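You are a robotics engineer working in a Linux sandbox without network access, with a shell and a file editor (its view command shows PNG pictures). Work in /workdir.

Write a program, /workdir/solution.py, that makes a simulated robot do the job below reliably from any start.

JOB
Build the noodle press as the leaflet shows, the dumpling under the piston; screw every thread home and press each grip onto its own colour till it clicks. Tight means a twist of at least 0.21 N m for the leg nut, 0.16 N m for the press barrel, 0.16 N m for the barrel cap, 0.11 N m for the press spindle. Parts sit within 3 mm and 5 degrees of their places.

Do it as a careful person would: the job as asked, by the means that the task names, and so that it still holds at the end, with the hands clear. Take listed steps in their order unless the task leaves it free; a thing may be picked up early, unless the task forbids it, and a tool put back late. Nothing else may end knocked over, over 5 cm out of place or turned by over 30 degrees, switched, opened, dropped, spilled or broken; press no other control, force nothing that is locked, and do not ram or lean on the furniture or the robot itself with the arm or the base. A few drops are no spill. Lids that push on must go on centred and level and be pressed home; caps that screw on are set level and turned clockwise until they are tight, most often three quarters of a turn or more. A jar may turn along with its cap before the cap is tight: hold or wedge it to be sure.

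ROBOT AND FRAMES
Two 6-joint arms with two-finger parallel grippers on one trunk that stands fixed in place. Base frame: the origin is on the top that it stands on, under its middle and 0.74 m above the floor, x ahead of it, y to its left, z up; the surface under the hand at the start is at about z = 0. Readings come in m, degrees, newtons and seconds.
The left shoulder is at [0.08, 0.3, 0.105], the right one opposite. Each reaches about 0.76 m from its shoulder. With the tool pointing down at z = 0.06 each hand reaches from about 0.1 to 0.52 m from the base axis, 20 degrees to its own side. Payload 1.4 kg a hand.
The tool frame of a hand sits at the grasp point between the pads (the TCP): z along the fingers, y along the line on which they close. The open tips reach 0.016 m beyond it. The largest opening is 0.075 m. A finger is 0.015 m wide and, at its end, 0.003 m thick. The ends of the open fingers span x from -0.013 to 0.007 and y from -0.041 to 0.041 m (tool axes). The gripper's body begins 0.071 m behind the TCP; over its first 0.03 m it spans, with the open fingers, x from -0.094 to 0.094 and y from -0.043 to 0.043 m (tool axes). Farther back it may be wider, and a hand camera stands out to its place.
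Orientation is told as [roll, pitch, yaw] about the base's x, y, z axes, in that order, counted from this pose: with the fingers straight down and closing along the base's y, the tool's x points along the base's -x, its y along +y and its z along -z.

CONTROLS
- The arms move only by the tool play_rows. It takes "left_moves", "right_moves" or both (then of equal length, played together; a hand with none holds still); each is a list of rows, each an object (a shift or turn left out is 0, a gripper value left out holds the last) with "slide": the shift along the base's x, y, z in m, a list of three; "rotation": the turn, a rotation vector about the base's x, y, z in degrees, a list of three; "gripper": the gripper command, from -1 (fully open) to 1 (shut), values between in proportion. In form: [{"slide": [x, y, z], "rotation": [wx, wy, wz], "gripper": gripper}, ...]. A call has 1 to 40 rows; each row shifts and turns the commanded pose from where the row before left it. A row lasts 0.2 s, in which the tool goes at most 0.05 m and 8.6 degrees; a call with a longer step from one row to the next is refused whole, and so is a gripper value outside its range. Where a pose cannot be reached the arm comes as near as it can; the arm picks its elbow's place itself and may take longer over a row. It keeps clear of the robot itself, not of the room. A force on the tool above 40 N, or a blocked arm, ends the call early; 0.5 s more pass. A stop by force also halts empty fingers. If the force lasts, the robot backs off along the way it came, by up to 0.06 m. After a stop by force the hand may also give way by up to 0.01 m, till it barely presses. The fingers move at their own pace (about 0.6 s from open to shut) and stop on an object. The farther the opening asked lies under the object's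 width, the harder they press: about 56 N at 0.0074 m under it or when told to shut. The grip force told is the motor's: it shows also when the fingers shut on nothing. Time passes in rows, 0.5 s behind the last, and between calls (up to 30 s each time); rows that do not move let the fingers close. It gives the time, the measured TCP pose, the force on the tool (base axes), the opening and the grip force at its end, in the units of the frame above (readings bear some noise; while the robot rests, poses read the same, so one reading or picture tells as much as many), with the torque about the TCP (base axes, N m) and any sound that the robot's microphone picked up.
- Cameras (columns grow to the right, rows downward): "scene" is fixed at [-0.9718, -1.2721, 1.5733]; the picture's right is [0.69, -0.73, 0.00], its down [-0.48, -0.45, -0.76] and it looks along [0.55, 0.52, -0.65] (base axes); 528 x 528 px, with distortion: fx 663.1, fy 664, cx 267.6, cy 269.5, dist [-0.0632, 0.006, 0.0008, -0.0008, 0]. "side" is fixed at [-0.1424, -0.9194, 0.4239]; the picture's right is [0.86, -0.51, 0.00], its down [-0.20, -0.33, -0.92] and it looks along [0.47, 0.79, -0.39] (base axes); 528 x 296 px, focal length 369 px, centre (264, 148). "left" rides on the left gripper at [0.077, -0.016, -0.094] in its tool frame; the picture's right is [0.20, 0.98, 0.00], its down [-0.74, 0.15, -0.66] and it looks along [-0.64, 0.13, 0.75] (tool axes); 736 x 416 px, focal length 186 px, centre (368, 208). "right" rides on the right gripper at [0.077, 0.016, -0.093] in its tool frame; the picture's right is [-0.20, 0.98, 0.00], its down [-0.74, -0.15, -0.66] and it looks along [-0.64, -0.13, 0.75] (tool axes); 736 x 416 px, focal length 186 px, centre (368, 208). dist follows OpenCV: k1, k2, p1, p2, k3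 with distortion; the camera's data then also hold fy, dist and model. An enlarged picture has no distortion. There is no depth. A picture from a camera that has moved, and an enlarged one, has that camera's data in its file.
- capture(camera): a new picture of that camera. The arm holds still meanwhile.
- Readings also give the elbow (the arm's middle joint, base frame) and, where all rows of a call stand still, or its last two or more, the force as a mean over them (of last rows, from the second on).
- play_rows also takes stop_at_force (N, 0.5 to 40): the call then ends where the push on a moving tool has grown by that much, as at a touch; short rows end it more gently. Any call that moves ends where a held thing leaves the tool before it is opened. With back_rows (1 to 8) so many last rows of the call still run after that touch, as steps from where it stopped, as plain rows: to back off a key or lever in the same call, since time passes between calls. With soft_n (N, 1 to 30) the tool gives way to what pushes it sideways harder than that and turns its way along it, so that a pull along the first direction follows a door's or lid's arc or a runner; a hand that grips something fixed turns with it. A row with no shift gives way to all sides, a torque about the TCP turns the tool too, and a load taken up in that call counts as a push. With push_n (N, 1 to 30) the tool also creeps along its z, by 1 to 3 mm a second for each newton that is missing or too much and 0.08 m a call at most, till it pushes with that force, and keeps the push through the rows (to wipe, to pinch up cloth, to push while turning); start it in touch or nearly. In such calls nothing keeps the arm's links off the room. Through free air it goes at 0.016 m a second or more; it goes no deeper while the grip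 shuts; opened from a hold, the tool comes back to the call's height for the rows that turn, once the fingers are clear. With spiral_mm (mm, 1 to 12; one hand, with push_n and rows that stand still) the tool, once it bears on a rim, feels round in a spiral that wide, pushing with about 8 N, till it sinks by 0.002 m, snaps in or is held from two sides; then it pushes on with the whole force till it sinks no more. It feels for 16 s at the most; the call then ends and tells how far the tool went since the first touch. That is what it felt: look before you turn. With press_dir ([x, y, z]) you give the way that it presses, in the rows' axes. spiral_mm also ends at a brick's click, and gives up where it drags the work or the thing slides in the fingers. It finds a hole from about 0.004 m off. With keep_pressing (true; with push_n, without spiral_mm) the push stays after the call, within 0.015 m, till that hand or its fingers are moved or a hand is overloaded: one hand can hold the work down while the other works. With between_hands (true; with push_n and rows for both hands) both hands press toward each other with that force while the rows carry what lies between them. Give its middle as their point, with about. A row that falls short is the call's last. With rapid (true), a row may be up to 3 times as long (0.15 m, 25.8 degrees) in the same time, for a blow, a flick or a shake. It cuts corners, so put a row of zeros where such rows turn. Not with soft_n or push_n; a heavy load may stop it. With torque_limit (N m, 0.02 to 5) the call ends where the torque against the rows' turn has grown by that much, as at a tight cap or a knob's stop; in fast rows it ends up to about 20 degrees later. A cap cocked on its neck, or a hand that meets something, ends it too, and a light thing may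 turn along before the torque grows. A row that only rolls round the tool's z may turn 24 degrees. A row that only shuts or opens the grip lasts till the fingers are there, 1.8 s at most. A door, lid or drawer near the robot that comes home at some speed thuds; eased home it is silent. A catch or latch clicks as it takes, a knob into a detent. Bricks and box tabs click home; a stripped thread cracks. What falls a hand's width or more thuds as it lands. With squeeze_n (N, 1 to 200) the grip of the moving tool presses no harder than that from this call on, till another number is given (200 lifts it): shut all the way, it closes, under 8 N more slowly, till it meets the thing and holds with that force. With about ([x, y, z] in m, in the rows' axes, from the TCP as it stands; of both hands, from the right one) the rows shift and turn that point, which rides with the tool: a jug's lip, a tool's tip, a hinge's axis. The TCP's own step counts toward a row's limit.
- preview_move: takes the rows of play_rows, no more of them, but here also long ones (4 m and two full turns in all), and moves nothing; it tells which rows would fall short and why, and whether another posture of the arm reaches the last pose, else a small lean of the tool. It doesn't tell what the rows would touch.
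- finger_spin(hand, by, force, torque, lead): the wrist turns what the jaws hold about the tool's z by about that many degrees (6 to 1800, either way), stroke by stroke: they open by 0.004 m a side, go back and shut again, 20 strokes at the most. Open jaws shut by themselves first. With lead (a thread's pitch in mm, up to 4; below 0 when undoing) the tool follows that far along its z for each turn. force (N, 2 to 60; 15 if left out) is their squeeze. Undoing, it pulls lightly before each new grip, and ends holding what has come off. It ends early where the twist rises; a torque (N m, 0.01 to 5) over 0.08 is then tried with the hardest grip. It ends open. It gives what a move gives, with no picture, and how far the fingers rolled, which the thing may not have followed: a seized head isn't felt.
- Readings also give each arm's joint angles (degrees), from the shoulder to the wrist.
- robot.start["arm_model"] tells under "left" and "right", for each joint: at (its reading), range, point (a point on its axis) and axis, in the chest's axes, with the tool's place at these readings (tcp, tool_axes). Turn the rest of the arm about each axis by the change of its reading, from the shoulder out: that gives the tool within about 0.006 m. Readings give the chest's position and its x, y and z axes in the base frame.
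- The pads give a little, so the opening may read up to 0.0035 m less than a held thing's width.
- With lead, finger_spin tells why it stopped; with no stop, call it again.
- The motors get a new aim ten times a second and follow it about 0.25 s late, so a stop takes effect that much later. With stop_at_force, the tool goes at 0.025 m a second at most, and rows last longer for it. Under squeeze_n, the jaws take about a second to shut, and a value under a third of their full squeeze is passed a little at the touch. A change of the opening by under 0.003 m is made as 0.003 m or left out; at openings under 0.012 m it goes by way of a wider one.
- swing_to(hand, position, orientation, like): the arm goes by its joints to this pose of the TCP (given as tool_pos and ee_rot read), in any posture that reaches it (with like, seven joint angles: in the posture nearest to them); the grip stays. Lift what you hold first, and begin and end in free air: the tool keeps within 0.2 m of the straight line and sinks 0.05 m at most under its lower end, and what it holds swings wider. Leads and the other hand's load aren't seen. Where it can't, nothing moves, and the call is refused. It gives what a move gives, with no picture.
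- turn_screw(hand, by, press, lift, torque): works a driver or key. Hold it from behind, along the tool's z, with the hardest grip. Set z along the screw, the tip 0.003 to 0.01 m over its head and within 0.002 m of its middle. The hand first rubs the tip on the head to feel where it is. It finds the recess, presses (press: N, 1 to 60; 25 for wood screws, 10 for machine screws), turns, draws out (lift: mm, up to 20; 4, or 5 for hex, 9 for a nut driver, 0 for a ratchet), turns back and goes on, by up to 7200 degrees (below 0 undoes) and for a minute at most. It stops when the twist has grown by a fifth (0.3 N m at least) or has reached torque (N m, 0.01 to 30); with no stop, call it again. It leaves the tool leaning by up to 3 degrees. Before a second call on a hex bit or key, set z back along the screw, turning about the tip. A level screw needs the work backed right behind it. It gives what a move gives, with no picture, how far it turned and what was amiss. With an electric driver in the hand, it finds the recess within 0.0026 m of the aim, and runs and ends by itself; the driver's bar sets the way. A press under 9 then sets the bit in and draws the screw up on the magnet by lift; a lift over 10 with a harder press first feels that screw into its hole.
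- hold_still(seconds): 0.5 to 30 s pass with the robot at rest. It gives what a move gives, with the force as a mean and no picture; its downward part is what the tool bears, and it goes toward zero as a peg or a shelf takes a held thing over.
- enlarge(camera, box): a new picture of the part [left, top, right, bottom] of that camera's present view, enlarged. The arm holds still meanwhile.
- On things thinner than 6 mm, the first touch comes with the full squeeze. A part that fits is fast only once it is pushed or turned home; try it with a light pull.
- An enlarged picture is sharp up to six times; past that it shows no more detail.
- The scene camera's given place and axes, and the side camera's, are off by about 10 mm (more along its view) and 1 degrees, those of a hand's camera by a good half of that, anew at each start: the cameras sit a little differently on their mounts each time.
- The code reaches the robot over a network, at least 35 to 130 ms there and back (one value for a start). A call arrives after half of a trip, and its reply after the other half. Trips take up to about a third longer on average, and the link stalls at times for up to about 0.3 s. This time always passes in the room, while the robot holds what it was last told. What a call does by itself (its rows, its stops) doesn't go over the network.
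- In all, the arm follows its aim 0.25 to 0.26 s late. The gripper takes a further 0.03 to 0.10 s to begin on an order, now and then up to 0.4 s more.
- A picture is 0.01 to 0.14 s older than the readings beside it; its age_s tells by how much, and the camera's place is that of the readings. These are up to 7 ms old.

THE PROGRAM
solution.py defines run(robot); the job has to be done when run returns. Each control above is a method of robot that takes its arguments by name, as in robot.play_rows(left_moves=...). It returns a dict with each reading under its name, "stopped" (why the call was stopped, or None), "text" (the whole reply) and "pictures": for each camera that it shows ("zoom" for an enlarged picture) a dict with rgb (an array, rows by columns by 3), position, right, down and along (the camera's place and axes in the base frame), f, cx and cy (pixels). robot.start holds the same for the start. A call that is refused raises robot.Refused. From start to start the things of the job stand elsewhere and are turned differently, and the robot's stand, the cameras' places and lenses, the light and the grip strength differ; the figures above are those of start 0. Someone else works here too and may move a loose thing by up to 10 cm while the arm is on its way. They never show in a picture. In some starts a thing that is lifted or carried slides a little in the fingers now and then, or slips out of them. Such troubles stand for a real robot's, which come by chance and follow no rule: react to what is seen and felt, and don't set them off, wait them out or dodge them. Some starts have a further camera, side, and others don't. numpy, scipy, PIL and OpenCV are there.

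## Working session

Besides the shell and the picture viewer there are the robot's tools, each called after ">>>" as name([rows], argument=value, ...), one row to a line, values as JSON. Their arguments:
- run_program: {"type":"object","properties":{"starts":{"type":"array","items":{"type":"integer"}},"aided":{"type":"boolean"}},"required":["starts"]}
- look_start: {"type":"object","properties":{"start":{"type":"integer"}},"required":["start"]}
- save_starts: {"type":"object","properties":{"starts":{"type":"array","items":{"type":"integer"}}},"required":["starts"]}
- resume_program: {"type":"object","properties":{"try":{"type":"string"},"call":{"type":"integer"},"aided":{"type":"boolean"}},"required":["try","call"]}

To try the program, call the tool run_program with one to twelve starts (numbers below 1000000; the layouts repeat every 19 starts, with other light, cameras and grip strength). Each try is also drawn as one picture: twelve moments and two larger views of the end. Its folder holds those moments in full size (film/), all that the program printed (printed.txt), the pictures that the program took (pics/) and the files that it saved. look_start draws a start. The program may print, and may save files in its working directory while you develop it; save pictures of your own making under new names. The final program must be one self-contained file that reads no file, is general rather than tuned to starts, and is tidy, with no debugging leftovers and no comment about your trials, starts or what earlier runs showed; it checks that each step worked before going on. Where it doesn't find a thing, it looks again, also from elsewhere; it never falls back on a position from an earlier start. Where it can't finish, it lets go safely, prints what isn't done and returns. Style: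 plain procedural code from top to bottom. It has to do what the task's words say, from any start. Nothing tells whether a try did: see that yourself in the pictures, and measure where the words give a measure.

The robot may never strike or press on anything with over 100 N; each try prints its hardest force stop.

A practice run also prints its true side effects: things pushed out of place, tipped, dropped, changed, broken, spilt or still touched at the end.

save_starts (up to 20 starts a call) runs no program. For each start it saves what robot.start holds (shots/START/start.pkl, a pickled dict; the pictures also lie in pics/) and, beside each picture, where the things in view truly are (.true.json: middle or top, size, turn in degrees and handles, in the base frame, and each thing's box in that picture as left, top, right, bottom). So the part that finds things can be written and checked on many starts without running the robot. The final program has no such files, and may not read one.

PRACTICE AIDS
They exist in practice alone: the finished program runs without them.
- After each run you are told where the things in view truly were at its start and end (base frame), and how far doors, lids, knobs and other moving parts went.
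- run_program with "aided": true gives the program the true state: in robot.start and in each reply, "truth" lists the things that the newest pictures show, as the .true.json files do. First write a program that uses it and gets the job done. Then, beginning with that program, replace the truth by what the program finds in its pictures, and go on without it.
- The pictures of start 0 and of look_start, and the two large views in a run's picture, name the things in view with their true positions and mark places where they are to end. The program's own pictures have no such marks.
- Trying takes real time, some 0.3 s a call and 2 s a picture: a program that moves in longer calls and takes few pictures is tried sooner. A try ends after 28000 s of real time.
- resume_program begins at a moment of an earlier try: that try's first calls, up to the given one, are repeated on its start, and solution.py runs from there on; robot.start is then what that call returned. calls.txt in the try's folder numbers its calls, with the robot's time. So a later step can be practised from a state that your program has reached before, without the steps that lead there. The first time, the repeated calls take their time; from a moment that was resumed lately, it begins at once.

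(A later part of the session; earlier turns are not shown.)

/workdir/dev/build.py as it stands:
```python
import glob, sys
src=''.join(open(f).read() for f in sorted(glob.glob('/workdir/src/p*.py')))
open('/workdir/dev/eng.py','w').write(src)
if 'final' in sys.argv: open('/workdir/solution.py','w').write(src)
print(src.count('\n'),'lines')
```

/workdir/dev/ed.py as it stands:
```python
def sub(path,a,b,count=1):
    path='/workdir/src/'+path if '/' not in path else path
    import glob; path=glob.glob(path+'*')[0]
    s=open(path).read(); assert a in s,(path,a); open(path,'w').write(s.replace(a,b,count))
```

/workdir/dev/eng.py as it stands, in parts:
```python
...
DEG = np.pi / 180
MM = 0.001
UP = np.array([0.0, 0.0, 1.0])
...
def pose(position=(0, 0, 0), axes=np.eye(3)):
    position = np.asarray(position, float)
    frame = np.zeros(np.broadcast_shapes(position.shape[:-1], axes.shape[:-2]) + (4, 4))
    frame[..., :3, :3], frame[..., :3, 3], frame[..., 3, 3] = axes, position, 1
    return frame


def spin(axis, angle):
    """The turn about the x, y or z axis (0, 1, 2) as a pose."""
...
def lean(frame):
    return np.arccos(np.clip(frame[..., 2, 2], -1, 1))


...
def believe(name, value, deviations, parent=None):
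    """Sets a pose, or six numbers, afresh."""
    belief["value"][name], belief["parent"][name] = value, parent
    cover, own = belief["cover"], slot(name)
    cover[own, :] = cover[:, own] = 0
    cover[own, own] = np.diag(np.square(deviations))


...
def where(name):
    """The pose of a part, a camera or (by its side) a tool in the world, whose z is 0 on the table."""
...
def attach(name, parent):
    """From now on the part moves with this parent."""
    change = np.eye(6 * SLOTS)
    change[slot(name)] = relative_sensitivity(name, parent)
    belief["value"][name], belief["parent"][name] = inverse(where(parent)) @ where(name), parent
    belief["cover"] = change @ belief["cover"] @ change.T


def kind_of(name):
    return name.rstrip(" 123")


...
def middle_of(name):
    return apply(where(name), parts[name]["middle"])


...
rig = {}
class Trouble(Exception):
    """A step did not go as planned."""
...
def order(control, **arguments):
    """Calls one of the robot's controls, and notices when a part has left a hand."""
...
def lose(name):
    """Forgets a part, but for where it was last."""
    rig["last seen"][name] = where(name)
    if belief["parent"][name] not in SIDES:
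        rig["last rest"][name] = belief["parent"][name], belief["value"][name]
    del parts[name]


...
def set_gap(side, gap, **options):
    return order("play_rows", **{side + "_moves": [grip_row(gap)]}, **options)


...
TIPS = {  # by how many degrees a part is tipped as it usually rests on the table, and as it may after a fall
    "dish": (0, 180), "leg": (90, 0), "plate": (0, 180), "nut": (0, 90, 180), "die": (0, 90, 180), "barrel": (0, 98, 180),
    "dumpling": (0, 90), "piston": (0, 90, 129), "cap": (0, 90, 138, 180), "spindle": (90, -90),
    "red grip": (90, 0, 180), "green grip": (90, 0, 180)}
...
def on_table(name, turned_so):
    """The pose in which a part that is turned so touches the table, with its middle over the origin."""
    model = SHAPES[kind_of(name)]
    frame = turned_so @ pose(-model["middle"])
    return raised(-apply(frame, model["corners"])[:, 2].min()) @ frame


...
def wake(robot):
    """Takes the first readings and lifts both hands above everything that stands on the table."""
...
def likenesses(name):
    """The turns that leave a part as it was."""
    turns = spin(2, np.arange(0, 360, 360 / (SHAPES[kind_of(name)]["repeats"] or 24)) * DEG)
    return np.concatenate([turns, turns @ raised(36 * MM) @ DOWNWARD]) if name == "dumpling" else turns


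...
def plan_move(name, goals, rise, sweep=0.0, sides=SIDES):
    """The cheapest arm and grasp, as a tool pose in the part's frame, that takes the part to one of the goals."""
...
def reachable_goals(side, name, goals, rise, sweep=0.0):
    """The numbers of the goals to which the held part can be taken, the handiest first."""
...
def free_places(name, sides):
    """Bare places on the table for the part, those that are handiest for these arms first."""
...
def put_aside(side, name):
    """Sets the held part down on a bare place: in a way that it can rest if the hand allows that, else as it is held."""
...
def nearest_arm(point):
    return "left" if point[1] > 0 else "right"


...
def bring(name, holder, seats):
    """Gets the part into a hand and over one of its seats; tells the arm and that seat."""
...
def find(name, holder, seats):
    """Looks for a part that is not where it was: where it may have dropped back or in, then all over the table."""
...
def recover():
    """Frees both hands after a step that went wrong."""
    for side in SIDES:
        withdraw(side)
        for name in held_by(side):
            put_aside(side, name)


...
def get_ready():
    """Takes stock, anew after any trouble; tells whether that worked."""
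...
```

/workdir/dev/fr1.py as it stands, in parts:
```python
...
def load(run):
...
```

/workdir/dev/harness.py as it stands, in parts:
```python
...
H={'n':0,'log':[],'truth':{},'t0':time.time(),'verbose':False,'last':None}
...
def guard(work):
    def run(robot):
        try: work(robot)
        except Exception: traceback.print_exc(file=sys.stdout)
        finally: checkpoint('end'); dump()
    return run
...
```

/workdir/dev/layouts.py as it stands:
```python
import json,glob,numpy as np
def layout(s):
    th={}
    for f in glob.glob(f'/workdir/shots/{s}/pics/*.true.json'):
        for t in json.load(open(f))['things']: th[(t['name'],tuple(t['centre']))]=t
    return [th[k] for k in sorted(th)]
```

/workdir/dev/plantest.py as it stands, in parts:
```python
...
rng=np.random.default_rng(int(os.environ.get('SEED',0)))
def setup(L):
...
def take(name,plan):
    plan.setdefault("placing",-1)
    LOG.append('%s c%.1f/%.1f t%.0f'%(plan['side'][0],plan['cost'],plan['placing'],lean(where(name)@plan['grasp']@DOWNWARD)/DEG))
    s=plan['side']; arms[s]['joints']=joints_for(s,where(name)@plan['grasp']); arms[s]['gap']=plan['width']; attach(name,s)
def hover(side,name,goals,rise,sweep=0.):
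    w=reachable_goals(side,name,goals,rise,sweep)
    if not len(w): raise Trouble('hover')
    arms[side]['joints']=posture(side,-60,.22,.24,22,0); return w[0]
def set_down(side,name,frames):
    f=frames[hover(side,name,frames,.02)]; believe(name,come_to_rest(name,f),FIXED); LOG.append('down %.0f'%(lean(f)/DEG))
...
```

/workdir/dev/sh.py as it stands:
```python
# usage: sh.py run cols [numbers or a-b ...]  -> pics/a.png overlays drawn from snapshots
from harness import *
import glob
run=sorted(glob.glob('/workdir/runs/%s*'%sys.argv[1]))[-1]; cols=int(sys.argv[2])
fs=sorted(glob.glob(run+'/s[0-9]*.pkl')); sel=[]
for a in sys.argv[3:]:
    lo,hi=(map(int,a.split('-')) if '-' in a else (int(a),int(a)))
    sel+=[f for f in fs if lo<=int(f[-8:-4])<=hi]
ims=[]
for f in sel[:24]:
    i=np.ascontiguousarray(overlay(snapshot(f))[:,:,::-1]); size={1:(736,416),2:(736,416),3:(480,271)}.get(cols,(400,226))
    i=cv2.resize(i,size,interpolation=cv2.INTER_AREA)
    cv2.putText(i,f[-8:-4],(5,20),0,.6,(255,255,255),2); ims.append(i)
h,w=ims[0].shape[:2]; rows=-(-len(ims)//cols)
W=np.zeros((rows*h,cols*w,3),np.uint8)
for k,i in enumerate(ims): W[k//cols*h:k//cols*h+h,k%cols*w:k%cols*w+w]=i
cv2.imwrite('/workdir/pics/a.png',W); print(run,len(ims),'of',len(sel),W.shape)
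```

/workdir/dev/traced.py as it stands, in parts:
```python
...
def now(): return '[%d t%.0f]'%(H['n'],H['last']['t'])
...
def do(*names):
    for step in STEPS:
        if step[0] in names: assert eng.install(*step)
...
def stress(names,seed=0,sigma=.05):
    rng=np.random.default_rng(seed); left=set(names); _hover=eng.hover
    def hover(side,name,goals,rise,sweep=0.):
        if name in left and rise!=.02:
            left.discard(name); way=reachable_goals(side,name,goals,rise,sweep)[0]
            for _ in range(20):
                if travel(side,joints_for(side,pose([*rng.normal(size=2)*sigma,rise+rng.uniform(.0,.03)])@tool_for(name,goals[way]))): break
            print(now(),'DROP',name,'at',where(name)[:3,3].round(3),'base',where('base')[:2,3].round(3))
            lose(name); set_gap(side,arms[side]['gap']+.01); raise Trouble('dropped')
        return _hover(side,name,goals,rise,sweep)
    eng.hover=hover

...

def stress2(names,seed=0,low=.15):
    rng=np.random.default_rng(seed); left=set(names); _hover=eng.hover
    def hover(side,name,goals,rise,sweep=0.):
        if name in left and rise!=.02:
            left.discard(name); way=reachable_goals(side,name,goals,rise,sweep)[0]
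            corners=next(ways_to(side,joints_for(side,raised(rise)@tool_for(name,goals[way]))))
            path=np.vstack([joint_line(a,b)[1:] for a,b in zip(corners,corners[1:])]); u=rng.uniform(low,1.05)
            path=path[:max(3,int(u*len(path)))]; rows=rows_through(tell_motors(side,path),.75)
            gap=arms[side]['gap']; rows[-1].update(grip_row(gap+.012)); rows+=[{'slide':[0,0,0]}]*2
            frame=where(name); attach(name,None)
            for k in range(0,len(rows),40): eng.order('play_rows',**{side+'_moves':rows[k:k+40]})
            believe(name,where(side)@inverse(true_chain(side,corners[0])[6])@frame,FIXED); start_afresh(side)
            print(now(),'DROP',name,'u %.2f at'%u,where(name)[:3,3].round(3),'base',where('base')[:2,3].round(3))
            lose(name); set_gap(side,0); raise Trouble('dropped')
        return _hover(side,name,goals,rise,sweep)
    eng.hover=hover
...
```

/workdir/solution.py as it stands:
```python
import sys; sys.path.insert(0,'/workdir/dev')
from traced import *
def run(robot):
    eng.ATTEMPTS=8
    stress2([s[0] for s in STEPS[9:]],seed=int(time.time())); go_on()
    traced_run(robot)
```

View /workdir/pics/a.png

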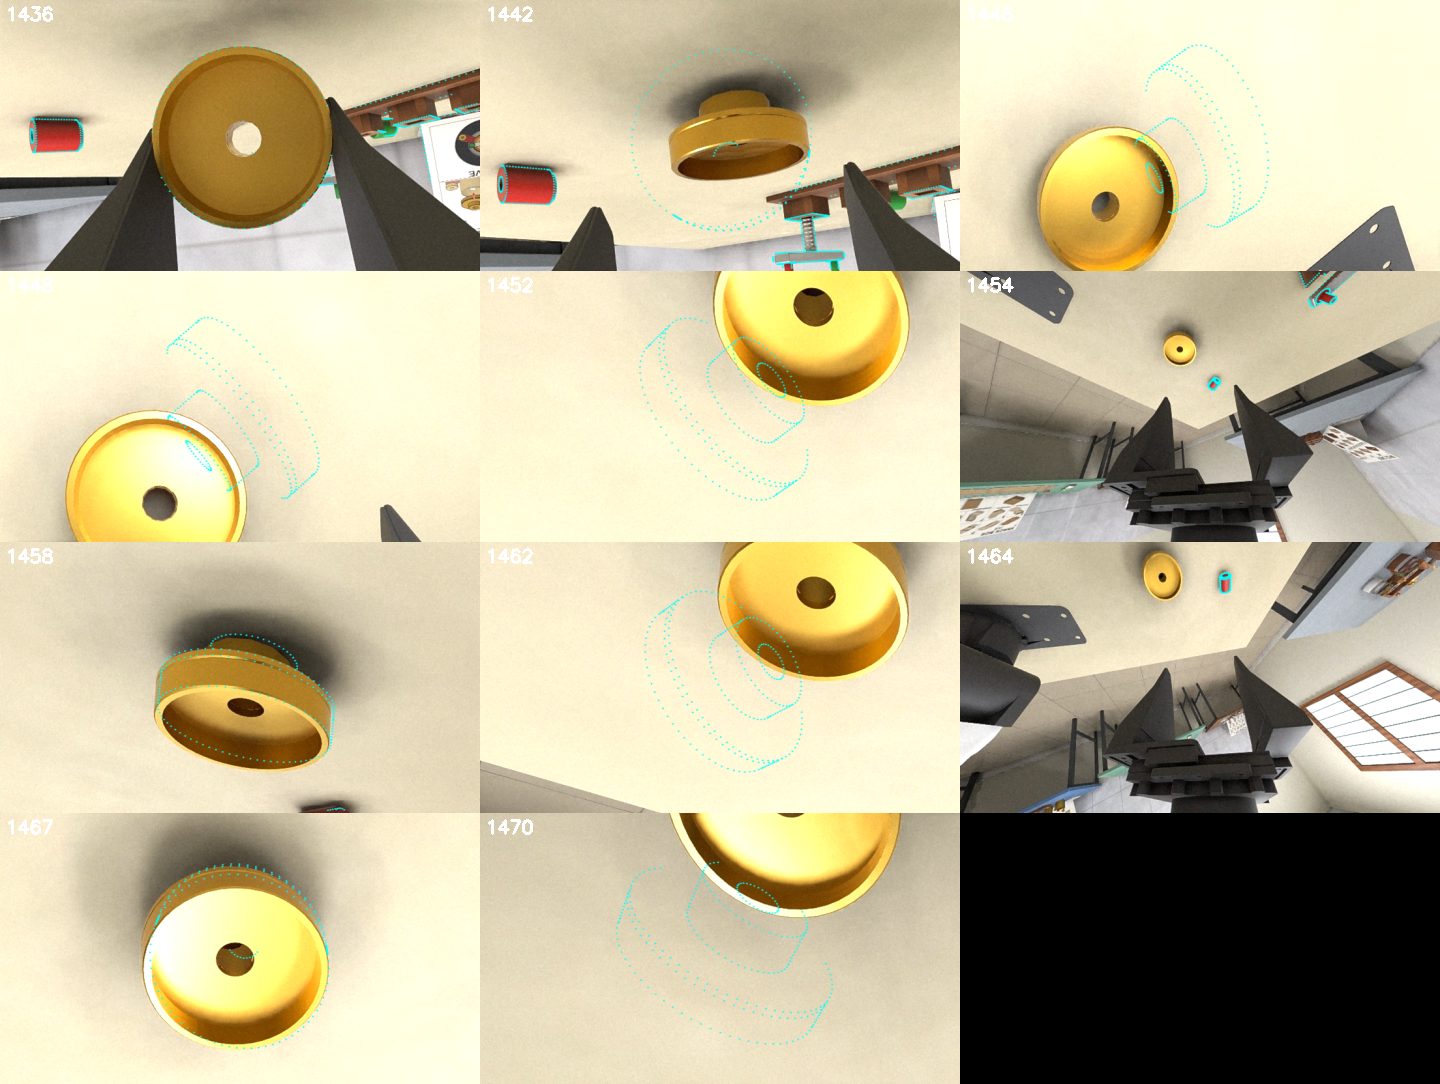

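```bash
cd /workdir && cat > /tmp/a.py <<'E'
import pickle,glob,numpy as np,re
tot=0
for f in sorted(glob.glob('/workdir/runs/*/log.pkl')):
    try: log=pickle.load(open(f,'rb'))
    except Exception as e: continue
    ev=[]
    for i,(n,c,kw,r) in enumerate(log):
        s=str(r.get('stopped'))
        if 'left the tool' in s:
            side='left' if 'left_moves' in kw else 'right'
            rows=kw[side+'_moves']
            if len(rows)<3: continue
            # last closing
            j=i
            while j>0 and not(log[j][1]=='play_rows' and any(x.get('gripper',-1)>0.9 for x in log[j][2].get(side+'_moves',[]))): j-=1
            p0=np.array(log[j][3].get(side+'_tool_pos',[0,0,0])); p=np.array(r[side+'_tool_pos'])
            print(f.split('/')[-2],n,s[:20],'of',len(rows),'dt %.1f'%(r['t']-log[j][3]['t']),'d',(p-p0).round(3),'z %.3f'%p[2],'gap %.0f'%(1000*log[j][3][side+'_finger_gap']),r.get('heard'))
E
python /tmp/a.py; sed -n 1,135p src/p2_shapes.py
```

```text
012_start0 127 stopped in row 5 (ri of 5 dt 2.0 d [ 0.001 -0.001  0.037] z 0.104 gap 13 None
025_start0 407 stopped in row 3 (ri of 5 dt 37.9 d [ 0.015  0.001 -0.003] z 0.111 gap 26 None
043_start0 716 stopped in row 6 (ri of 9 dt 0.0 d [0. 0. 0.] z 0.138 gap 52 None
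076_start9 1008 stopped in row 6 (ri of 7 dt 0.0 d [0. 0. 0.] z 0.099 gap 0 None
076_start9 1025 stopped in row 4 (ri of 4 dt 16.6 d [0.014 0.009 0.   ] z 0.099 gap 28 None
076_start9 1072 stopped in row 6 (ri of 7 dt 0.0 d [0. 0. 0.] z 0.099 gap 0 None
076_start9 1091 stopped in row 4 (ri of 4 dt 19.7 d [0.015 0.012 0.001] z 0.099 gap 29 None
076_start9 1103 stopped in row 7 (ri of 7 dt 0.0 d [0. 0. 0.] z 0.099 gap 0 None


# ---------------------------------------------------------------- shapes, drawn in mm

def edge(points):
    """Samples along a line of points: rows of a place and the step to the next one."""
    points = np.asarray(points, float) * MM
    return np.c_[(points[1:] + points[:-1]) / 2, np.diff(points, axis=0)]


def line(first, last):
    return edge(np.linspace(first, last, 2 + int(3 * length(np.subtract(last, first)) ** 0.5)))


def arc(radius, height, at=(0, 0), span=(0, 360)):
    count = 2 + int(5 * (radius * (span[1] - span[0]) * DEG) ** 0.5)
    angles = np.linspace(*span, count) * DEG
    radius = radius / np.cos((angles[1] - angles[0]) / 2)
    return edge(np.c_[at[0] + radius * np.cos(angles), at[1] + radius * np.sin(angles), np.full(count, height)])


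def oblong(half_x, half_y, height, at=(0, 0)):
    return [(at[0] + a * half_x, at[1] + b * half_y, height) for a, b in ((1, 1), (-1, 1), (-1, -1), (1, -1))]


def ring_of(corners):
    return [line(a, b) for a, b in zip(corners, corners[1:] + corners[:1])]


def turned(profile, rims=(), walls=(), at=(0, 0)):
    """A round piece from its (radius, height) profile; its rims and the walls above some show as edges."""
    skins = [np.array([*at, *a, *b]) * MM for a, b in zip(profile, profile[1:])]
    angles = np.arange(0, 360, 22.5) * DEG
    hull = [(at[0] + r * np.cos(a), at[1] + r * np.sin(a), z) for r, z in profile for a in angles]
    return {"skins": skins, "walls": [skins[index] for index in walls], "hulls": [np.array(hull) * MM],
            "edges": [arc(*profile[index], at) for index in rims]}


def solid(corners):
    return {"solids": [np.array(corners) * MM], "hulls": [np.array(corners) * MM]}


def block(half_x, half_y, bottom, top, at=(0, 0), shown=""):
    low, high = oblong(half_x, half_y, bottom, at), oblong(half_x, half_y, top, at)
    edges = {"top": ring_of(high), "bottom": ring_of(low), "sides": [line(a, b) for a, b in zip(low, high)]}
    return solid(low + high) | {"edges": [one for word in shown.split() for one in edges[word]]}


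def rounded_block(half_x, half_y, bottom, top, radius):
    """Of a block with rounded edges only the outline shows; its fillets are their axes' ends, outward sides and radius."""
    middle, inner = np.array([0, 0, top + bottom]) / 2, np.array([half_x, half_y, (top - bottom) / 2]) - radius
    signs = np.array([(x, y, z) for x in (-1, 1) for y in (-1, 1) for z in (-1, 1)])
    fillets = [(middle + a * inner, middle + b * inner, (a + b) / 2, radius) for a in signs for b in signs if (b - a).sum() == length(b - a) == 2]
    return solid([middle + sign * (inner + radius * axis) for sign in signs for axis in np.eye(3)]) | {"fillets": fillets}


def three_times(*pieces):
    """The pieces, drawn along x, once for each leg of the press."""
    copies = []
    for frame in spin(2, LEG_ANGLES):
        for piece in pieces:
            copy = {key: [apply(frame, one) for one in piece.get(key, [])] for key in ("solids", "hulls")}
            copy["edges"] = [np.c_[apply(frame, one[:, :3]), apply(frame, one[:, 3:])] for one in piece.get("edges", [])]
            copy["skins"] = [np.r_[frame[:2, :2] @ one[:2], one[2:]] for one in piece.get("skins", [])]
            copies.append(copy)
    return copies


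def faces_of(corners):
    return np.unique(ConvexHull(corners).equations.round(6), axis=0)


def shape(colour, repeats, *pieces):
    """A part of that colour which looks the same so many times in a turn about its z; 0 if it is round."""
    model = {key: [one for piece in pieces for one in piece.get(key, [])]
             for key in ("edges", "walls", "fillets", "skins", "solids", "hulls")}
    corners = np.unique(np.vstack(model["hulls"]).round(5), axis=0)
    middle = (corners.min(axis=0) + corners.max(axis=0)) / 2
    return model | {"colour": colour, "repeats": repeats, "corners": corners, "middle": middle,
                    "radius": length(corners - middle).max(), "girth": length(corners[:, :2]).max(),
                    "skins": np.reshape(model["skins"], (-1, 6)), "solids": [faces_of(one) for one in model["solids"]]}


def grip_shape(colour):
    return shape(colour, 0, turned([(4.3, 20), (4.3, 0), (10, 0), (10.4, 0.5), (10.4, 26), (8.5, 28), (0, 28)], (1, 3, 4, 5), (3,)))


LEG_ANGLES = np.array([90, 210, 330]) * DEG
RACK_SLOTS = (79, 29, -21, -81)
PIN_X = {"red": -42, "green": 42}
SHAPES = {
    "base": shape(
        "dark", 3,
        turned([(99.7, 0), (99.7, 13), (98, 14), (46.4, 14), (46.4, 18), (42.3, 18), (39, 14), (0, 14)], (0, 1, 3, 4)),
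        *three_times(block(11.4, 11.4, 14, 35.7, (80, 0), "top bottom sides"),
                     {"edges": ring_of(oblong(7.2, 7.2, 35.7, (80, 0)))})),
    "dish": shape("pale", 0, turned([(0, 0), (38, 0), (55.7, 28), (36, 2), (0, 2)], (1, 2), (1,))),
    "leg": shape(
        "pale", 4, block(7, 7, 0, 70.4, shown="top bottom sides"), turned([(4, 70.4), (4, 95), (3, 96), (0, 96)], (2,), (0,))),
    "plate": shape(
        "red", 3,
        turned([(20.7, 0), (39, 0), (39, 10), (31.3, 10), (31.3, 17), (27.6, 17), (27.6, 10), (20.7, 10), (20.7, 0)], (4, 5)),
        *three_times(
            block(23.5, 13, 0, 10, (56.5, 0)), turned([(13, 0), (13, 10), (5, 10), (5, 0), (13, 0)], (2,), at=(80, 0)),
            {"edges": [one for z in (0, 10) for one in (
                arc(13, z, (80, 0), (-90, 90)), arc(39, z, span=(23, 97)),
                line((38, 13, z), (80, 13, z)), line((38, -13, z), (80, -13, z)))]})),
    "nut": shape(
        "brass", 0, turned([(4.2, 0), (8, 0), (8, 4), (13.8, 4), (13.8, 13.7), (4.2, 14), (4.2, 0)], range(6), (1, 3))),
    "die": shape("pale", 0, turned([(0, 0), (27, 0), (27, 15), (24.5, 15), (24.5, 3), (0, 3)], (1, 2, 3), (1,))),
    "barrel": shape("brass", 0, turned(
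        [(31.5, 0), (35.6, 0), (35.6, 17.1), (27.5, 19.1), (27.5, 78), (24.7, 78), (24.7, 15), (31.5, 15), (31.5, 0)],
        (1, 2, 3, 4, 5), (1, 3))),
    "dumpling": shape("pale", 0, turned(
        [(0, 0), (15.8, 0), (20.2, 6), (21, 18), (20.2, 30), (15.8, 36), (0, 36)], (1, 2, 3, 4, 5), (1, 2, 3, 4))),
    "piston": shape(
        "pale", 0, turned([(0, 0), (24, 0), (24, 10), (8, 10), (8, 29), (7, 30), (0, 30)], (1, 2, 5), (1, 3))),
    "cap": shape("brass", 0, turned(
        [(28, 0), (30.7, 0.3), (30.7, 10.4), (30.7, 12.6), (29.8, 13.5), (15.5, 13.5), (15.5, 26.3), (15, 26.8), (6.2, 26.8),
         (6.2, 10), (28, 10), (28, 0)], (1, 2, 3, 5, 6, 8), (1, 5))),
    "spindle": shape(
        "pale", 1, rounded_block(52, 7.9, 52.1, 60.9, 2), turned([(0, 0), (4.8, 0), (5.8, 1.5), (5.8, 52)], (1,), (2,)),
        *[turned([(7.4, 61.3), (3.87, 61.3), (3.87, 78.1), (3, 79), (0, 79)], (0, 3), (1,), (x, 0)) for x in PIN_X.values()]),
    "red grip": grip_shape("red"),
    "green grip": grip_shape("green"),
    "rack": shape(
        "brown", 2, block(30, 105, 0, 6, shown="top"), *[block(15.5, 15.5, 6, 28, (0, y), "top") for y in RACK_SLOTS]),
    "leaflet": shape(
        "pale", 1, solid([(x, y, z) for y in (-213, 213) for x, z in ((0, 0), (157, 266), (190, 0))]),
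        {"edges": ring_of([(0, -213, 3), (0, 213, 3), (157, 213, 266), (157, -213, 266)])}),
    "pole": shape("dark", 0, turned([(47, 0), (47, 90), (22, 110), (22, 380), (80, 420), (80, 600)])),
    "mount": shape("dark", 2, block(39, 103, 0, 10)),
}
PAD = np.array([0, 0, 9 * MM])
FINGER = faces_of(np.array(
```

```bash
cd /workdir && cat > /tmp/a.py <<'E'
import pickle,glob,numpy as np,re
for f in sorted(glob.glob('/workdir/runs/*/trace.txt')):
    T=open(f).read()
    picks=len(re.findall(r'\] take ',T))
    ev=re.findall(r'\[(\d+)\] TROUBLE in order[^\n]*\n(?:[^\n]*\n){0,1}?([a-z0-9 ]+): it slipped',T)
    if picks>4: print(f.split('/')[-2],'picks',picks,ev)
    try: log=pickle.load(open(f.replace('trace.txt','log.pkl'),'rb'))
    except Exception: continue
    for n,name in ev:
        n=int(n); before=[x for x in log if x[0]<n and 'left_tool_pos' in x[3]]; after=[x for x in log if x[0]>n and 'left_tool_pos' in x[3]]
        g=[x for x in before if x[1]=='play_rows' and any(r.get('gripper',-1)>.9 for s in('left','right') for r in x[2].get(s+'_moves',[]))]
        if not g or not after: continue
        g=g[-1]; s='left' if 'left_moves' in g[2] else 'right'
        p=[np.array(x[3][s+'_tool_pos']) for x in (g,before[-1],after[0])]
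        print('   ',name,n,'grip@',g[0],'t',[round(x[3]['t']-g[3]['t'],1) for x in (before[-1],after[0])],'d',(p[1]-p[0]).round(3),(p[2]-p[0]).round(3),after[0][1])
E
python /tmp/a.py
```

```text
049_start1 picks 16 []
052_start1 picks 14 []
053_start1 picks 16 []
060_start1 picks 13 []
061_start2 picks 7 [('277', 'leg 3')]
    leg 3 277 grip@ 272 t [2.2, 7.8] d [-0.     0.001  0.041] [-0.158  0.175  0.111] play_rows
063_start1 picks 6 []
065_start2 picks 22 [('1415', 'red grip')]
    red grip 1415 grip@ 1368 t [98.1, 102.5] d [ 0.028 -0.059  0.014] [ 0.007 -0.115  0.056] play_rows
066_start3 picks 20 [('750', 'cap')]
    cap 750 grip@ 748 t [0.0, 2.9] d [0. 0. 0.] [-0.     0.001  0.04 ] play_rows
067_start4 picks 11 [('229', 'plate'), ('421', 'nut 3')]
    plate 229 grip@ 225 t [2.2, 7.4] d [ 0.    -0.003  0.023] [ 0.047 -0.16   0.128] play_rows
    nut 3 421 grip@ 417 t [1.8, 6.6] d [0.001 0.001 0.026] [0.188 0.082 0.086] play_rows
068_start5 picks 7 [('354', 'nut 2')]
    nut 2 354 grip@ 350 t [1.9, 6.6] d [-0.002  0.001  0.024] [0.07  0.083 0.119] play_rows
069_start5 picks 21 []
074_start6 picks 17 [('140', 'dish')]
    dish 140 grip@ 138 t [0.0, 3.8] d [0. 0. 0.] [0.001 0.    0.04 ] play_rows
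075_start7 picks 25 []
076_start9 picks 43 [('166', 'dish'), ('206', 'dish'), ('324', 'dish')]
    dish 166 grip@ 164 t [0.0, 2.9] d [0. 0. 0.] [ 0.    -0.001  0.024] play_rows
    dish 206 grip@ 204 t [0.0, 3.2] d [0. 0. 0.] [-0.    -0.001  0.022] play_rows
    dish 324 grip@ 322 t [0.0, 3.0] d [0. 0. 0.] [ 0.    -0.002  0.021] play_rows
090_start12 picks 8 []
091_start9 picks 27 []
```

```bash
cd /workdir && grep -o "^\[[0-9]*\]\|dumpling [0-9.]*" runs/091_start9/matches.txt | tr '\n' ' ' | grep -o "\[[0-9]*\] dumpling [0-9.]*" | sed 's/ dumpling /:/' | tr '\n' ' '; echo; grep -o "^\[[0-9]*\]\|dumpling [0-9.]*" runs/090_start12/matches.txt | grep dump | cut -d' ' -f2 | sort | tr '\n' ' '; python dev/sh.py 091 3 815-845 896; cat dev/plantest.py
```

```text
[151]:0.77 [180]:0.82 [232]:0.75 [238]:0.82 [240]:0.78 [255]:0.73 [257]:0.50 [273]:0.70 [274]:0.73 [279]:0.69 [284]:0.67 [287]:0.64 [292]:0.72 [307]:0.70 [410]:0.81 [693]:0.72 [711]:0.72 [715]:0.60 [718]:0.58 [721]:0.69 [745]:0.80 [751]:0.77 [753]:0.81 [759]:0.55 [761]:0.65 [762]:0.59 [800]:0.76 [801]:0.91 [803]:0.88 [809]:0.96 [811]:0.93 [817]:0.61 [820]:0.51 [821]:0.50 [824]:0.43 [833]:0.61 [834]:0.59 [838]:0.58 [847]:0.53 [848]:0.43 [851]:0.37 [893]:0.55 [894]:0.37 [896]:0.47 [920]:1.00 [960]:0.98 [965]:0.83 [966]:0.94 [979]:0.92 [981]:0.92 [987]:0.90 [997]:0.84 [998]:0.88 [1001]:0.96 [1005]:0.94 [1007]:0.96 [1012]:0.88 [1018]:0.90 [1026]:0.85 [1027]:0.92 [1030]:0.95 [1037]:0.98 [1040]:0.89 [1044]:0.98 [1059]:1.00 [1083]:0.35 [1088]:0.83 [1090]:0.80 [1097]:0.94 [1129]:0.97 [1149]:0.21 [1167]:0.77 [1171]:0.36 [1175]:0.52 [1192]:0.86 [1234]:0.53 [1274]:0.15 [1291]:0.47 [1313]:0.60 [1339]:0.83 [1347]:0.25 [1355]:0.32 [1368]:0.46 
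0.75 0.78 0.80 0.82 0.85 0.86 0.87 0.87 0.87 0.88 0.88 0.89 0.89 0.89 0.90 0.90 0.90 0.90 0.90 0.91 0.91 0.91 0.91 0.91 0.92 0.92 0.92 0.92 0.92 0.92 0.92 0.93 0.93 0.94 0.94 0.94 0.95 0.95 0.95 0.95 0.95 0.95 0.96 0.96 0.96 0.96 0.96 0.96 0.97 0.97 0.97 0.97 0.97 0.98 0.98 0.99 0.99 0.99 0.99 1.00 /workdir/runs/091_start9 8 of 8 (813, 1440, 3)
import sys; sys.path.insert(0,'/workdir/dev')
from harness import *
from layouts import layout
import copy
rng=np.random.default_rng(int(os.environ.get('SEED',0)))
def setup(L):
    belief.update({"value": {}, "parent": {}, "slot": {}, "cover": np.zeros((6 * SLOTS, 6 * SLOTS))}); parts.clear()
    rig.update({"floor": 0.0, "unrest": 0.0, "done": [], "mat": np.zeros((0, 3)), "misses": {}, "last seen": {}, "last rest": {}})
    for side in SIDES:
        doubt_arm(side); arms[side].update(gap=.03,slack=np.zeros(6),joints=np.zeros(6)); note_joints(side,posture(side,-60,.22,.24,22,0))
    add_part("pole", pose(-ROOT["left"]), FIXED, "left root")
    for number, side in enumerate(SIDES, 1): add_part(f"mount {number}", raised(-ROOT[side][2]), FIXED, side + " root")
    for n,T in truth_poses(layout(L)).items(): add_part(n,T,FIXED)
    add_part('leaflet',pose([.56,where('base')[1,3],0]),FIXED)
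    sp=where('spindle')[:3,3]; far=max((where('leg %d'%k)[:3,3] for k in (1,2,3)),key=lambda p:length(p-sp)); u=(far-sp)*[1,1,0]/length((far-sp)[:2])
    add_part('rack',pose((sp+u*.081)*[1,1,0])@spin(2,np.arctan2(u[1],u[0])-np.pi/2),FIXED)
    for n in ('spindle','leg 1','leg 2','leg 3'): attach(n,'rack')
def body_room(side,tools,gap):
    fr=true_chain(side,joints_for(side,tools)); hb=moved_balls(fr[:,6],hand_balls(gap)); r=9
    for link,balls in((0,ARM_BALLS[0]),(1,ARM_BALLS[1][:3])):
        b=moved_balls(fr[:,link],balls); r=min(r,(length(hb[:,:,None,:3]-b[:,None,:,:3])-hb[:,:,None,3]-b[:,None,:,3]).min())
    return r
eng.permitted=lambda side,tools,gap: room_from_robot(side,joints_for(side,tools),hand_balls(gap)).min()>0
LOG=[]
def take(name,plan):
    plan.setdefault("placing",-1)
    LOG.append('%s c%.1f/%.1f t%.0f'%(plan['side'][0],plan['cost'],plan['placing'],lean(where(name)@plan['grasp']@DOWNWARD)/DEG))
    s=plan['side']; arms[s]['joints']=joints_for(s,where(name)@plan['grasp']); arms[s]['gap']=plan['width']; attach(name,s)
def hover(side,name,goals,rise,sweep=0.):
    w=reachable_goals(side,name,goals,rise,sweep)
    if not len(w): raise Trouble('hover')
    arms[side]['joints']=posture(side,-60,.22,.24,22,0); return w[0]
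def set_down(side,name,frames):
    f=frames[hover(side,name,frames,.02)]; believe(name,come_to_rest(name,f),FIXED); LOG.append('down %.0f'%(lean(f)/DEG))
eng.take,eng.hover,eng.set_down=take,hover,set_down; eng.look_at_fit=lambda *a:None
def drop(name,tip,a,b):
    for _ in range(200):
        p=(a+(b-a)*rng.uniform(0,1.1)+rng.normal(size=3)*.04)*[1,1,0]
        f=pose(p)@spin(2,rng.uniform(0,7))@on_table(name,spin(0,tip*DEG))
        pts=apply(f,np.vstack([parts[name]['corners'],np.vstack(parts[name]['edges'])[:,:3]]))
        if all(distance_to(m,apply(inverse(where(o)),pts)).min()>.001 for o,m in parts.items() if o!=name) and length(p[:2]-where('base')[:2,3])>.1: return f
def build(L,falls):
    setup(L); res=[]
    for name,holder,h in STEPS:
        if name not in parts: print('missing',name); add_part(name,pose([.3,0.6,0]),FIXED)
        seats=seats_of(name,h); home=where(name); seat=seats[0]
        for tip in ([None] if not falls else [t for t in TIPS[kind_of(name)] if not(t==180 and name in('dish','plate'))]):
            f=home if tip is None else drop(name,tip,home[:3,3],where('base')[:3,3])
            if f is None: continue
            believe(name,f,FIXED) if tip is not None or belief['parent'][name]!='rack' else 0; LOG.clear(); t=time.time()
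            for s in SIDES: arms[s]['joints']=posture(s,-60,.22,.24,22,0)
            try: side,seat=bring(name,holder,seats); ok=True
            except Trouble as e: ok=False; LOG.append(str(e))
            gap=min(distance_to(m,apply(inverse(where(o))@f,parts[name]['corners'])).min() for o,m in parts.items() if o!=name)
            if not ok or len(LOG)>1 or 'v' in sys.argv: print(L,name,tip,'OK' if ok else 'FAIL',f[:2,3].round(2),'gap %.0f'%(gap/MM),'%.0fs'%(time.time()-t),LOG,flush=True)
        believe(name,seat,FIXED,holder); rig['done'].append(name)
if __name__=='__main__':
    for L in sys.argv[2].split(','): build(int(L),sys.argv[1]=='falls')
```

```bash
cd /workdir && PYTHONPATH=dev python - <<'E'
from ed import sub
sub('p2','''(6.2, 10), (28, 10), (28, 0)], (1, 2, 3, 5, 6, 8), (1, 5))),''','''(6.2, 10), (28, 10), (28, 0)], (0, 1, 2, 3, 5, 6, 8, 9, 10), (1, 5))),''')
sub('p6','"cap": (0, 90, 138, 180)','"cap": (0, 180)')
sub('p6','''best["match"] < (0.65 if best["name"] == "dumpling" else 0.55) or''','''best["match"] < 0.55 or''')
sub('p4','''    return {"match": match, "surprise"''','''    match **= 1.5 if name == "dumpling" else 1
    return {"match": match, "surprise"''')
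sub('pa','''    tips = [tip for tip in TIPS[kind_of(name)] if tip == 0 or fallen and tip * DEG < max(100 * DEG, lean(where(name)) + 0.3)]
''','''    tips = [tip for tip in TIPS[kind_of(name)] if tip == 0 or fallen and tip * DEG < max(100 * DEG, lean(where(name)) + 0.3)]
''')
sub('pa','''            yield np.concatenate([frame @ likenesses(name) for frame in frames])
''','''            if name == "cap" and lean(where(name)) > 120 * DEG > lean(rest):
                frames = pose(place + TOPPLING * UP) @ spin(2, np.arange(0, 360, 30) * DEG) @ on_table(name, spin(0, 50 * DEG))
            yield np.concatenate([frame @ likenesses(name) for frame in frames])
''')
sub('pa','''HANDY = 1.7
''','''TOPPLING = 0.04  # the cap can't rest on its side: to be turned over it is let go aslant, this high over the table
HANDY = 1.7
''')
E
python dev/build.py
python - <<'E'
s=open('/workdir/dev/traced.py').read()
s=s.replace("""            frame=where(name); attach(name,None)
""","""            frame=where(name); attach(name,None); lr=rig['last rest'].get(name)
""").replace("""            lose(name); set_gap(side,0); raise Trouble('dropped')""","""            lose(name); rig['last rest'][name]=lr; set_gap(side,0); raise Trouble('dropped')""")
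s=s.replace("rng=np.random.default_rng(seed); left=set(names); _hover=eng.hover\n    def hover(side,name,goals,rise,sweep=0.):\n        if name in left and rise!=.02:\n            left.discard(name); way=reachable_goals(side,name,goals,rise,sweep)[0]\n            corners","rng=np.random.default_rng(seed); left=H['left']=set(names); _hover=eng.hover\n    def hover(side,name,goals,rise,sweep=0.):\n        if name in left and rise!=.02:\n            left.discard(name); way=reachable_goals(side,name,goals,rise,sweep)[0]\n            corners")
s=s.replace("u=rng.uniform(low,1.05)","u=rng.uniform(low,high)").replace("def stress2(names,seed=0,low=.15):","def stress2(names,seed=0,low=.15,high=.9):")
open('/workdir/dev/traced.py','w').write(s)
s=open('/workdir/dev/plantest.py').read()
s=s.replace("        for tip in ([None] if not falls","        for tip in ([None] if not falls or name not in os.environ.get('ONLY',name)")
open('/workdir/dev/plantest.py','w').write(s)
E
cd dev; ONLY=cap timeout 500 python plantest.py falls 0,1,2,9 | grep cap
```

```text
2652 linesTraceback (most recent call last):
  File "/workdir/dev/eng.py", line 886, in order
    reply = getattr(rig["robot"], control)(**arguments)
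                    ~~~^^^^^^^^^
KeyError: 'robot'

During handling of the above exception, another exception occurred:

Traceback (most recent call last):
  File "/workdir/dev/plantest.py", line 58, in <module>
    for L in sys.argv[2].split(','): build(int(L),sys.argv[1]=='falls')
                                     ~~~~~^^^^^^^^^^^^^^^^^^^^^^^^^^^^^
  File "/workdir/dev/plantest.py", line 52, in build
    try: side,seat=bring(name,holder,seats); ok=True
                   ~~~~~^^^^^^^^^^^^^^^^^^^
  File "/workdir/dev/eng.py", line 2474, in bring
    elif look_from_elsewhere(nearest_arm(middle_of(name)), name) < SEEN:
         ~~~~~~~~~~~~~~~~~~~^^^^^^^^^^^^^^^^^^^^^^^^^^^^^^^^^^^^
  File "/workdir/dev/eng.py", line 1837, in look_from_elsewhere
    side = fresh_view(side, name)
  File "/workdir/dev/eng.py", line 1830, in fresh_view
    if travel(side, choices[index]):
       ~~~~~~^^^^^^^^^^^^^^^^^^^^^^
  File "/workdir/dev/eng.py", line 1130, in travel
    if not refused_rows(side, steps_along(corners)):
           ~~~~~~~~~~~~^^^^^^^^^^^^^^^^^^^^^^^^^^^^
  File "/workdir/dev/eng.py", line 1027, in refused_rows
    text = order("preview_move", **{side + "_moves": rows_along(chain(joints)[:, 6])})["text"]
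           ~~~~~^^^^^^^^^^^^^^^^^^^^^^^^^^^^^^^^^^^^^^^^^^^^^^^^^^^^^^^^^^^^^^^^^^^^^^
  File "/workdir/dev/harness.py", line 9, in order
    try: r=_order(control,**kw)
           ~~~~~~^^^^^^^^^^^^^^
  File "/workdir/dev/eng.py", line 887, in order
    except rig["robot"].Refused as refusal:
           ~~~^^^^^^^^^
KeyError: 'robot'
```

```bash
cd /workdir/dev && sed -i 's/eng.look_at_fit=lambda \*a:None/eng.look_at_fit=lambda *a:None; eng.look_from_elsewhere=lambda *a:1/' plantest.py && cat > /tmp/a.py <<'E'
import sys; sys.path.insert(0,'/workdir/dev')
from plantest import *
setup(1)
for n in list(parts):
    if n not in('cap','base','pole','mount 1','mount 2','leaflet'): del parts[n]
believe('base',pose([.4,.4,0]),FIXED)
for p in ([.2,-.1,0],[.35,-.3,0],[.45,-.3,0]):
  believe('cap',pose(p)@on_table('cap',spin(0,np.pi)),FIXED)
  for slant,h in ((50,.04),(50,.06),(55,.04),(60,.03),(60,.04),(55,.055),(40,.075),(30,.09),(10,.1)):
    out=[]
    for q in ([.25,-.2,0],[.3,-.35,0],[.4,-.3,0],[.15,-.55,0],[.15,-.1,0]):
        frames=pose(np.array(q)+h*UP)@spin(2,np.arange(0,360,30)*DEG)@on_table('cap',spin(0,slant*DEG))
        frames=np.concatenate([f@likenesses('cap') for f in frames])
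        pl=plan_move('cap',frames,.02,sides=('right',))
        out.append('%.1f t%.0f w%.0f'%(pl['cost'],lean(pl['grasp']@DOWNWARD)/DEG,pl['width']/MM) if pl else None)
    print(p,slant,h,out,flush=True)
E
timeout 550 python /tmp/a.py
```

```text
[0.2, -0.1, 0] 50 0.04 [None, None, None, None, None]
[0.2, -0.1, 0] 50 0.06 [None, None, None, None, None]
[0.2, -0.1, 0] 55 0.04 [None, None, None, None, None]
[0.2, -0.1, 0] 60 0.03 [None, None, None, None, None]
[0.2, -0.1, 0] 60 0.04 ['3.6 t127 w62', '3.9 t127 w62', '4.6 t127 w62', '3.7 t127 w62', '3.8 t127 w62']
[0.2, -0.1, 0] 55 0.055 [None, '4.8 t127 w62', None, '5.0 t127 w62', '4.2 t127 w62']
[0.2, -0.1, 0] 40 0.075 [None, None, None, None, None]
[0.2, -0.1, 0] 30 0.09 [None, None, None, None, None]
[0.2, -0.1, 0] 10 0.1 [None, None, None, None, None]
[0.35, -0.3, 0] 50 0.04 [None, None, None, None, None]
[0.35, -0.3, 0] 50 0.06 [None, None, None, None, None]
[0.35, -0.3, 0] 55 0.04 [None, None, None, None, None]
[0.35, -0.3, 0] 60 0.03 [None, None, None, None, None]
[0.35, -0.3, 0] 60 0.04 ['3.3 t127 w62', '3.7 t127 w62', '4.3 t127 w62', '3.5 t127 w62', '3.6 t127 w62']
[0.35, -0.3, 0] 55 0.055 [None, '4.6 t127 w62', None, '4.7 t127 w62', '4.0 t127 w62']
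[0.35, -0.3, 0] 40 0.075 [None, None, None, None, None]
[0.35, -0.3, 0] 30 0.09 [None, None, None, None, None]
[0.35, -0.3, 0] 10 0.1 [None, None, None, None, None]
[0.45, -0.3, 0] 50 0.04 [None, None, None, None, None]
[0.45, -0.3, 0] 50 0.06 [None, None, None, None, None]
[0.45, -0.3, 0] 55 0.04 [None, None, None, None, None]
[0.45, -0.3, 0] 60 0.03 [None, None, None, None, None]
[0.45, -0.3, 0] 60 0.04 ['2.9 t127 w62', '3.3 t127 w62', '3.9 t127 w62', '3.1 t127 w62', '3.2 t127 w62']
[0.45, -0.3, 0] 55 0.055 [None, '4.2 t127 w62', None, '4.3 t127 w62', '3.6 t127 w62']
[0.45, -0.3, 0] 40 0.075 [None, None, None, None, None]
[0.45, -0.3, 0] 30 0.09 [None, None, None, None, None]
[0.45, -0.3, 0] 10 0.1 [None, None, None, None, None]
```

```bash
cd /workdir && PYTHONPATH=dev python - <<'E'
from ed import sub
sub('pa','on_table(name, spin(0, 50 * DEG))','on_table(name, spin(0, 57 * DEG))')
sub('pa','TOPPLING = 0.04 ','TOPPLING = 0.052 ')
E
python dev/build.py; cd dev; ONLY=cap timeout 500 python plantest.py falls 0,1,2,9,10,11 | grep cap
cat > /workdir/dev/exp_falls.py <<'E'
import sys; sys.path.insert(0,'/workdir/dev')
from traced import *
import contextlib
VIRT={'piston':(0,133.4),'cap':(0,162.4),'spindle':(0,168.4),'red grip':(42,229.7),'green grip':(42,229.7),'die':(0,94.4),'barrel':(0,94.4)}
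class Arrived(BaseException): pass
def cycle(name,drops,flip=False):
    x,z=VIRT[name]
    seats=np.concatenate([spin(2,a)@pose([x*MM,0,z*MM])@likenesses('nut' if name=='spindle' else name) for a in ((0,1.5,3,4.5) if x else (0,))])
    for k in range(drops+1):
        if k<drops: H['left'].add(name)
        for attempt in range(8):
            rig['unrest']=.4*attempt
            try:
                if attempt: eng.recover()
                if name not in parts: eng.find(name,'base',seats)
                rig['floor']=0.
                side,seat=eng.bring(name,'base',seats)
                print(now(),'ARRIVED',name,'attempt',attempt); break
            except Trouble as e:
                print(name,':',e)
                if 'dropped' in str(e): break
        else: print(now(),'FAILED',name); return
    eng.put_aside(side,name)
def work(robot):
    H['last']=robot.start; H['truth']=robot.start.get('truth',[]); H['show']=1
    eng.wake(robot); eng.get_ready()
    stress2([],seed=int(time.time()),low=.3,high=.8)
    # flip the cap on purpose
    try:
        place=free_places('cap',[nearest_arm(middle_of('cap'))])[0]
        frames=np.concatenate([f@likenesses('cap') for f in pose(place)@spin(2,np.arange(0,360,30)*DEG)@on_table('cap',spin(0,98*DEG))])
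        plan=plan_move('cap',frames,.02); eng.take('cap',plan); eng.set_down(plan['side'],'cap',frames)
    except Trouble as e: print(e)
    cycle('cap',0)
    do('dish','leg 1','leg 2','leg 3','plate')
    for name,n in PLAN:
        try: cycle(name,n)
        except Trouble as e: print('cycle',e); eng.recover()
PLAN=[('cap',2),('spindle',3),('piston',2),('red grip',2),('green grip',2)]
def run(robot):
    with open('trace.txt','w',buffering=1) as f, contextlib.redirect_stdout(f):
        guard(work)(robot)
    L=open('trace.txt').read().split('\n')
    print('\n'.join([l[:110] for l in L if 'FAILED' in l or 'ARRIVED' in l or 'Error' in l]))
E
cp /workdir/dev/exp_falls.py /workdir/solution.py
```

```text
2652 lines
0 cap 180 OK [ 0.19 -0.47] gap 63 10s ['r c4.1/3.2 t52', 'down 57', 'r c1.5/1.2 t22']
1 cap 180 OK [0.17 0.06] gap 102 10s ['l c3.9/3.2 t53', 'down 57', 'l c1.4/1.1 t22']
2 cap 180 OK [ 0.29 -0.15] gap 13 10s ['r c3.9/3.0 t53', 'down 57', 'r c1.5/1.1 t23']
9 cap 180 OK [ 0.2  -0.26] gap 43 121s ['l c5.8/4.1 t53', 'down 57', 'r c1.4/1.1 t23']
10 cap 180 OK [0.36 0.1 ] gap 26 10s ['l c3.4/3.1 t52', 'down 57', 'l c1.4/1.1 t23']
11 cap 180 OK [ 0.3 -0.4] gap 9 11s ['r c4.1/3.4 t53', 'down 57', 'r c1.5/1.1 t22']
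```

>>> run_program(starts=[11], aided=true)

```text
start 11: the program ran to its end; ended at 120 s after 98 calls; force stops 0; side effects: none; picture: runs/092_start11/film.png
truly, at the start (base frame, m): press base middle [0.365, -0.27, 0.018], turned 178.0 degrees; noodle dish middle [0.146, 0.163, 0.014], turned -179.0 degrees; press leg middle [0.474, -0.433, 0.054], turned -110.0 degrees; press leg middle [0.457, -0.48, 0.054], turned -110.0 degrees; press leg middle [0.44, -0.528, 0.054], turned -110.0 degrees; press top plate middle [0.316, -0.014, 0.009], turned -88.0 degrees; noodle die middle [0.146, -0.131, 0.008], turned -150.0 degrees; rice dumpling middle [0.499, -0.094, 0.018], turned 168.0 degrees; press piston middle [0.207, -0.332, 0.015], turned 112.0 degrees; leg nut middle [0.201, -0.203, 0.007], turned 9.0 degrees; leg nut middle [0.272, -0.568, 0.007], turned -146.0 degrees; leg nut middle [0.238, -0.51, 0.007], turned -97.0 degrees; press barrel middle [0.407, 0.195, 0.039], turned 148.0 degrees; barrel cap middle [0.316, -0.484, 0.014], turned -44.0 degrees; press spindle middle [0.42, -0.584, 0.046], turned -20.0 degrees; red spindle grip middle [0.127, -0.588, 0.011], turned -117.0 degrees
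truly, at the end (base frame, m): press base middle [0.365, -0.27, 0.018], turned 178.0 degrees; noodle dish middle [0.146, 0.163, 0.014], turned -179.0 degrees; press leg middle [0.474, -0.433, 0.054], turned -110.0 degrees; press leg middle [0.457, -0.48, 0.054], turned -110.0 degrees; press leg middle [0.44, -0.528, 0.054], turned -110.0 degrees; press top plate middle [0.316, -0.014, 0.009], turned -88.0 degrees; noodle die middle [0.146, -0.131, 0.008], turned -150.0 degrees; rice dumpling middle [0.499, -0.094, 0.018], turned 168.0 degrees; press piston middle [0.207, -0.332, 0.015], turned 112.0 degrees; leg nut middle [0.201, -0.203, 0.007], turned 9.0 degrees; leg nut middle [0.272, -0.568, 0.007], turned -146.0 degrees; leg nut middle [0.238, -0.51, 0.007], turned -97.0 degrees; press barrel middle [0.407, 0.195, 0.039], turned 148.0 degrees; barrel cap middle [0.316, -0.484, 0.014], turned -44.0 degrees; press spindle middle [0.42, -0.584, 0.046], turned -20.0 degrees; red spindle grip middle [0.127, -0.588, 0.011], turned -117.0 degrees
TypeError: 'NoneType' object is not subscriptable
```

```bash
cd /workdir && python - <<'E'
s=open('dev/exp_falls.py').read()
s=s.replace("""        place=free_places('cap',[nearest_arm(middle_of('cap'))])[0]
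        frames=np.concatenate([f@likenesses('cap') for f in pose(place)@spin(2,np.arange(0,360,30)*DEG)@on_table('cap',spin(0,98*DEG))])
        plan=plan_move('cap',frames,.02); eng.take('cap',plan); eng.set_down(plan['side'],'cap',frames)
""","""        for place in free_places('cap',[nearest_arm(middle_of('cap'))])[:30:3]:
            frames=np.concatenate([f@likenesses('cap') for f in pose(place+[0,0,.004])@spin(2,np.arange(0,360,30)*DEG)@on_table('cap',spin(0,88*DEG))])
            plan=plan_move('cap',frames,.02)
            if plan: break
        if plan: eng.take('cap',plan); eng.set_down(plan['side'],'cap',frames)
""")
open('dev/exp_falls.py','w').write(s)
E
cp dev/exp_falls.py solution.py; cat > /tmp/a.py <<'E'
import sys; sys.path.insert(0,'/workdir/dev')
from plantest import *
setup(11)
for place in free_places('cap',[nearest_arm(middle_of('cap'))])[:30:3]:
    frames=np.concatenate([f@likenesses('cap') for f in pose(place+[0,0,.004])@spin(2,np.arange(0,360,30)*DEG)@on_table('cap',spin(0,88*DEG))])
    plan=plan_move('cap',frames,.02); print(place,plan and plan['cost'])
    if plan: break
E
python /tmp/a.py
```

```text
[ 0.06 -0.5   0.  ] 2.066024416111719
```

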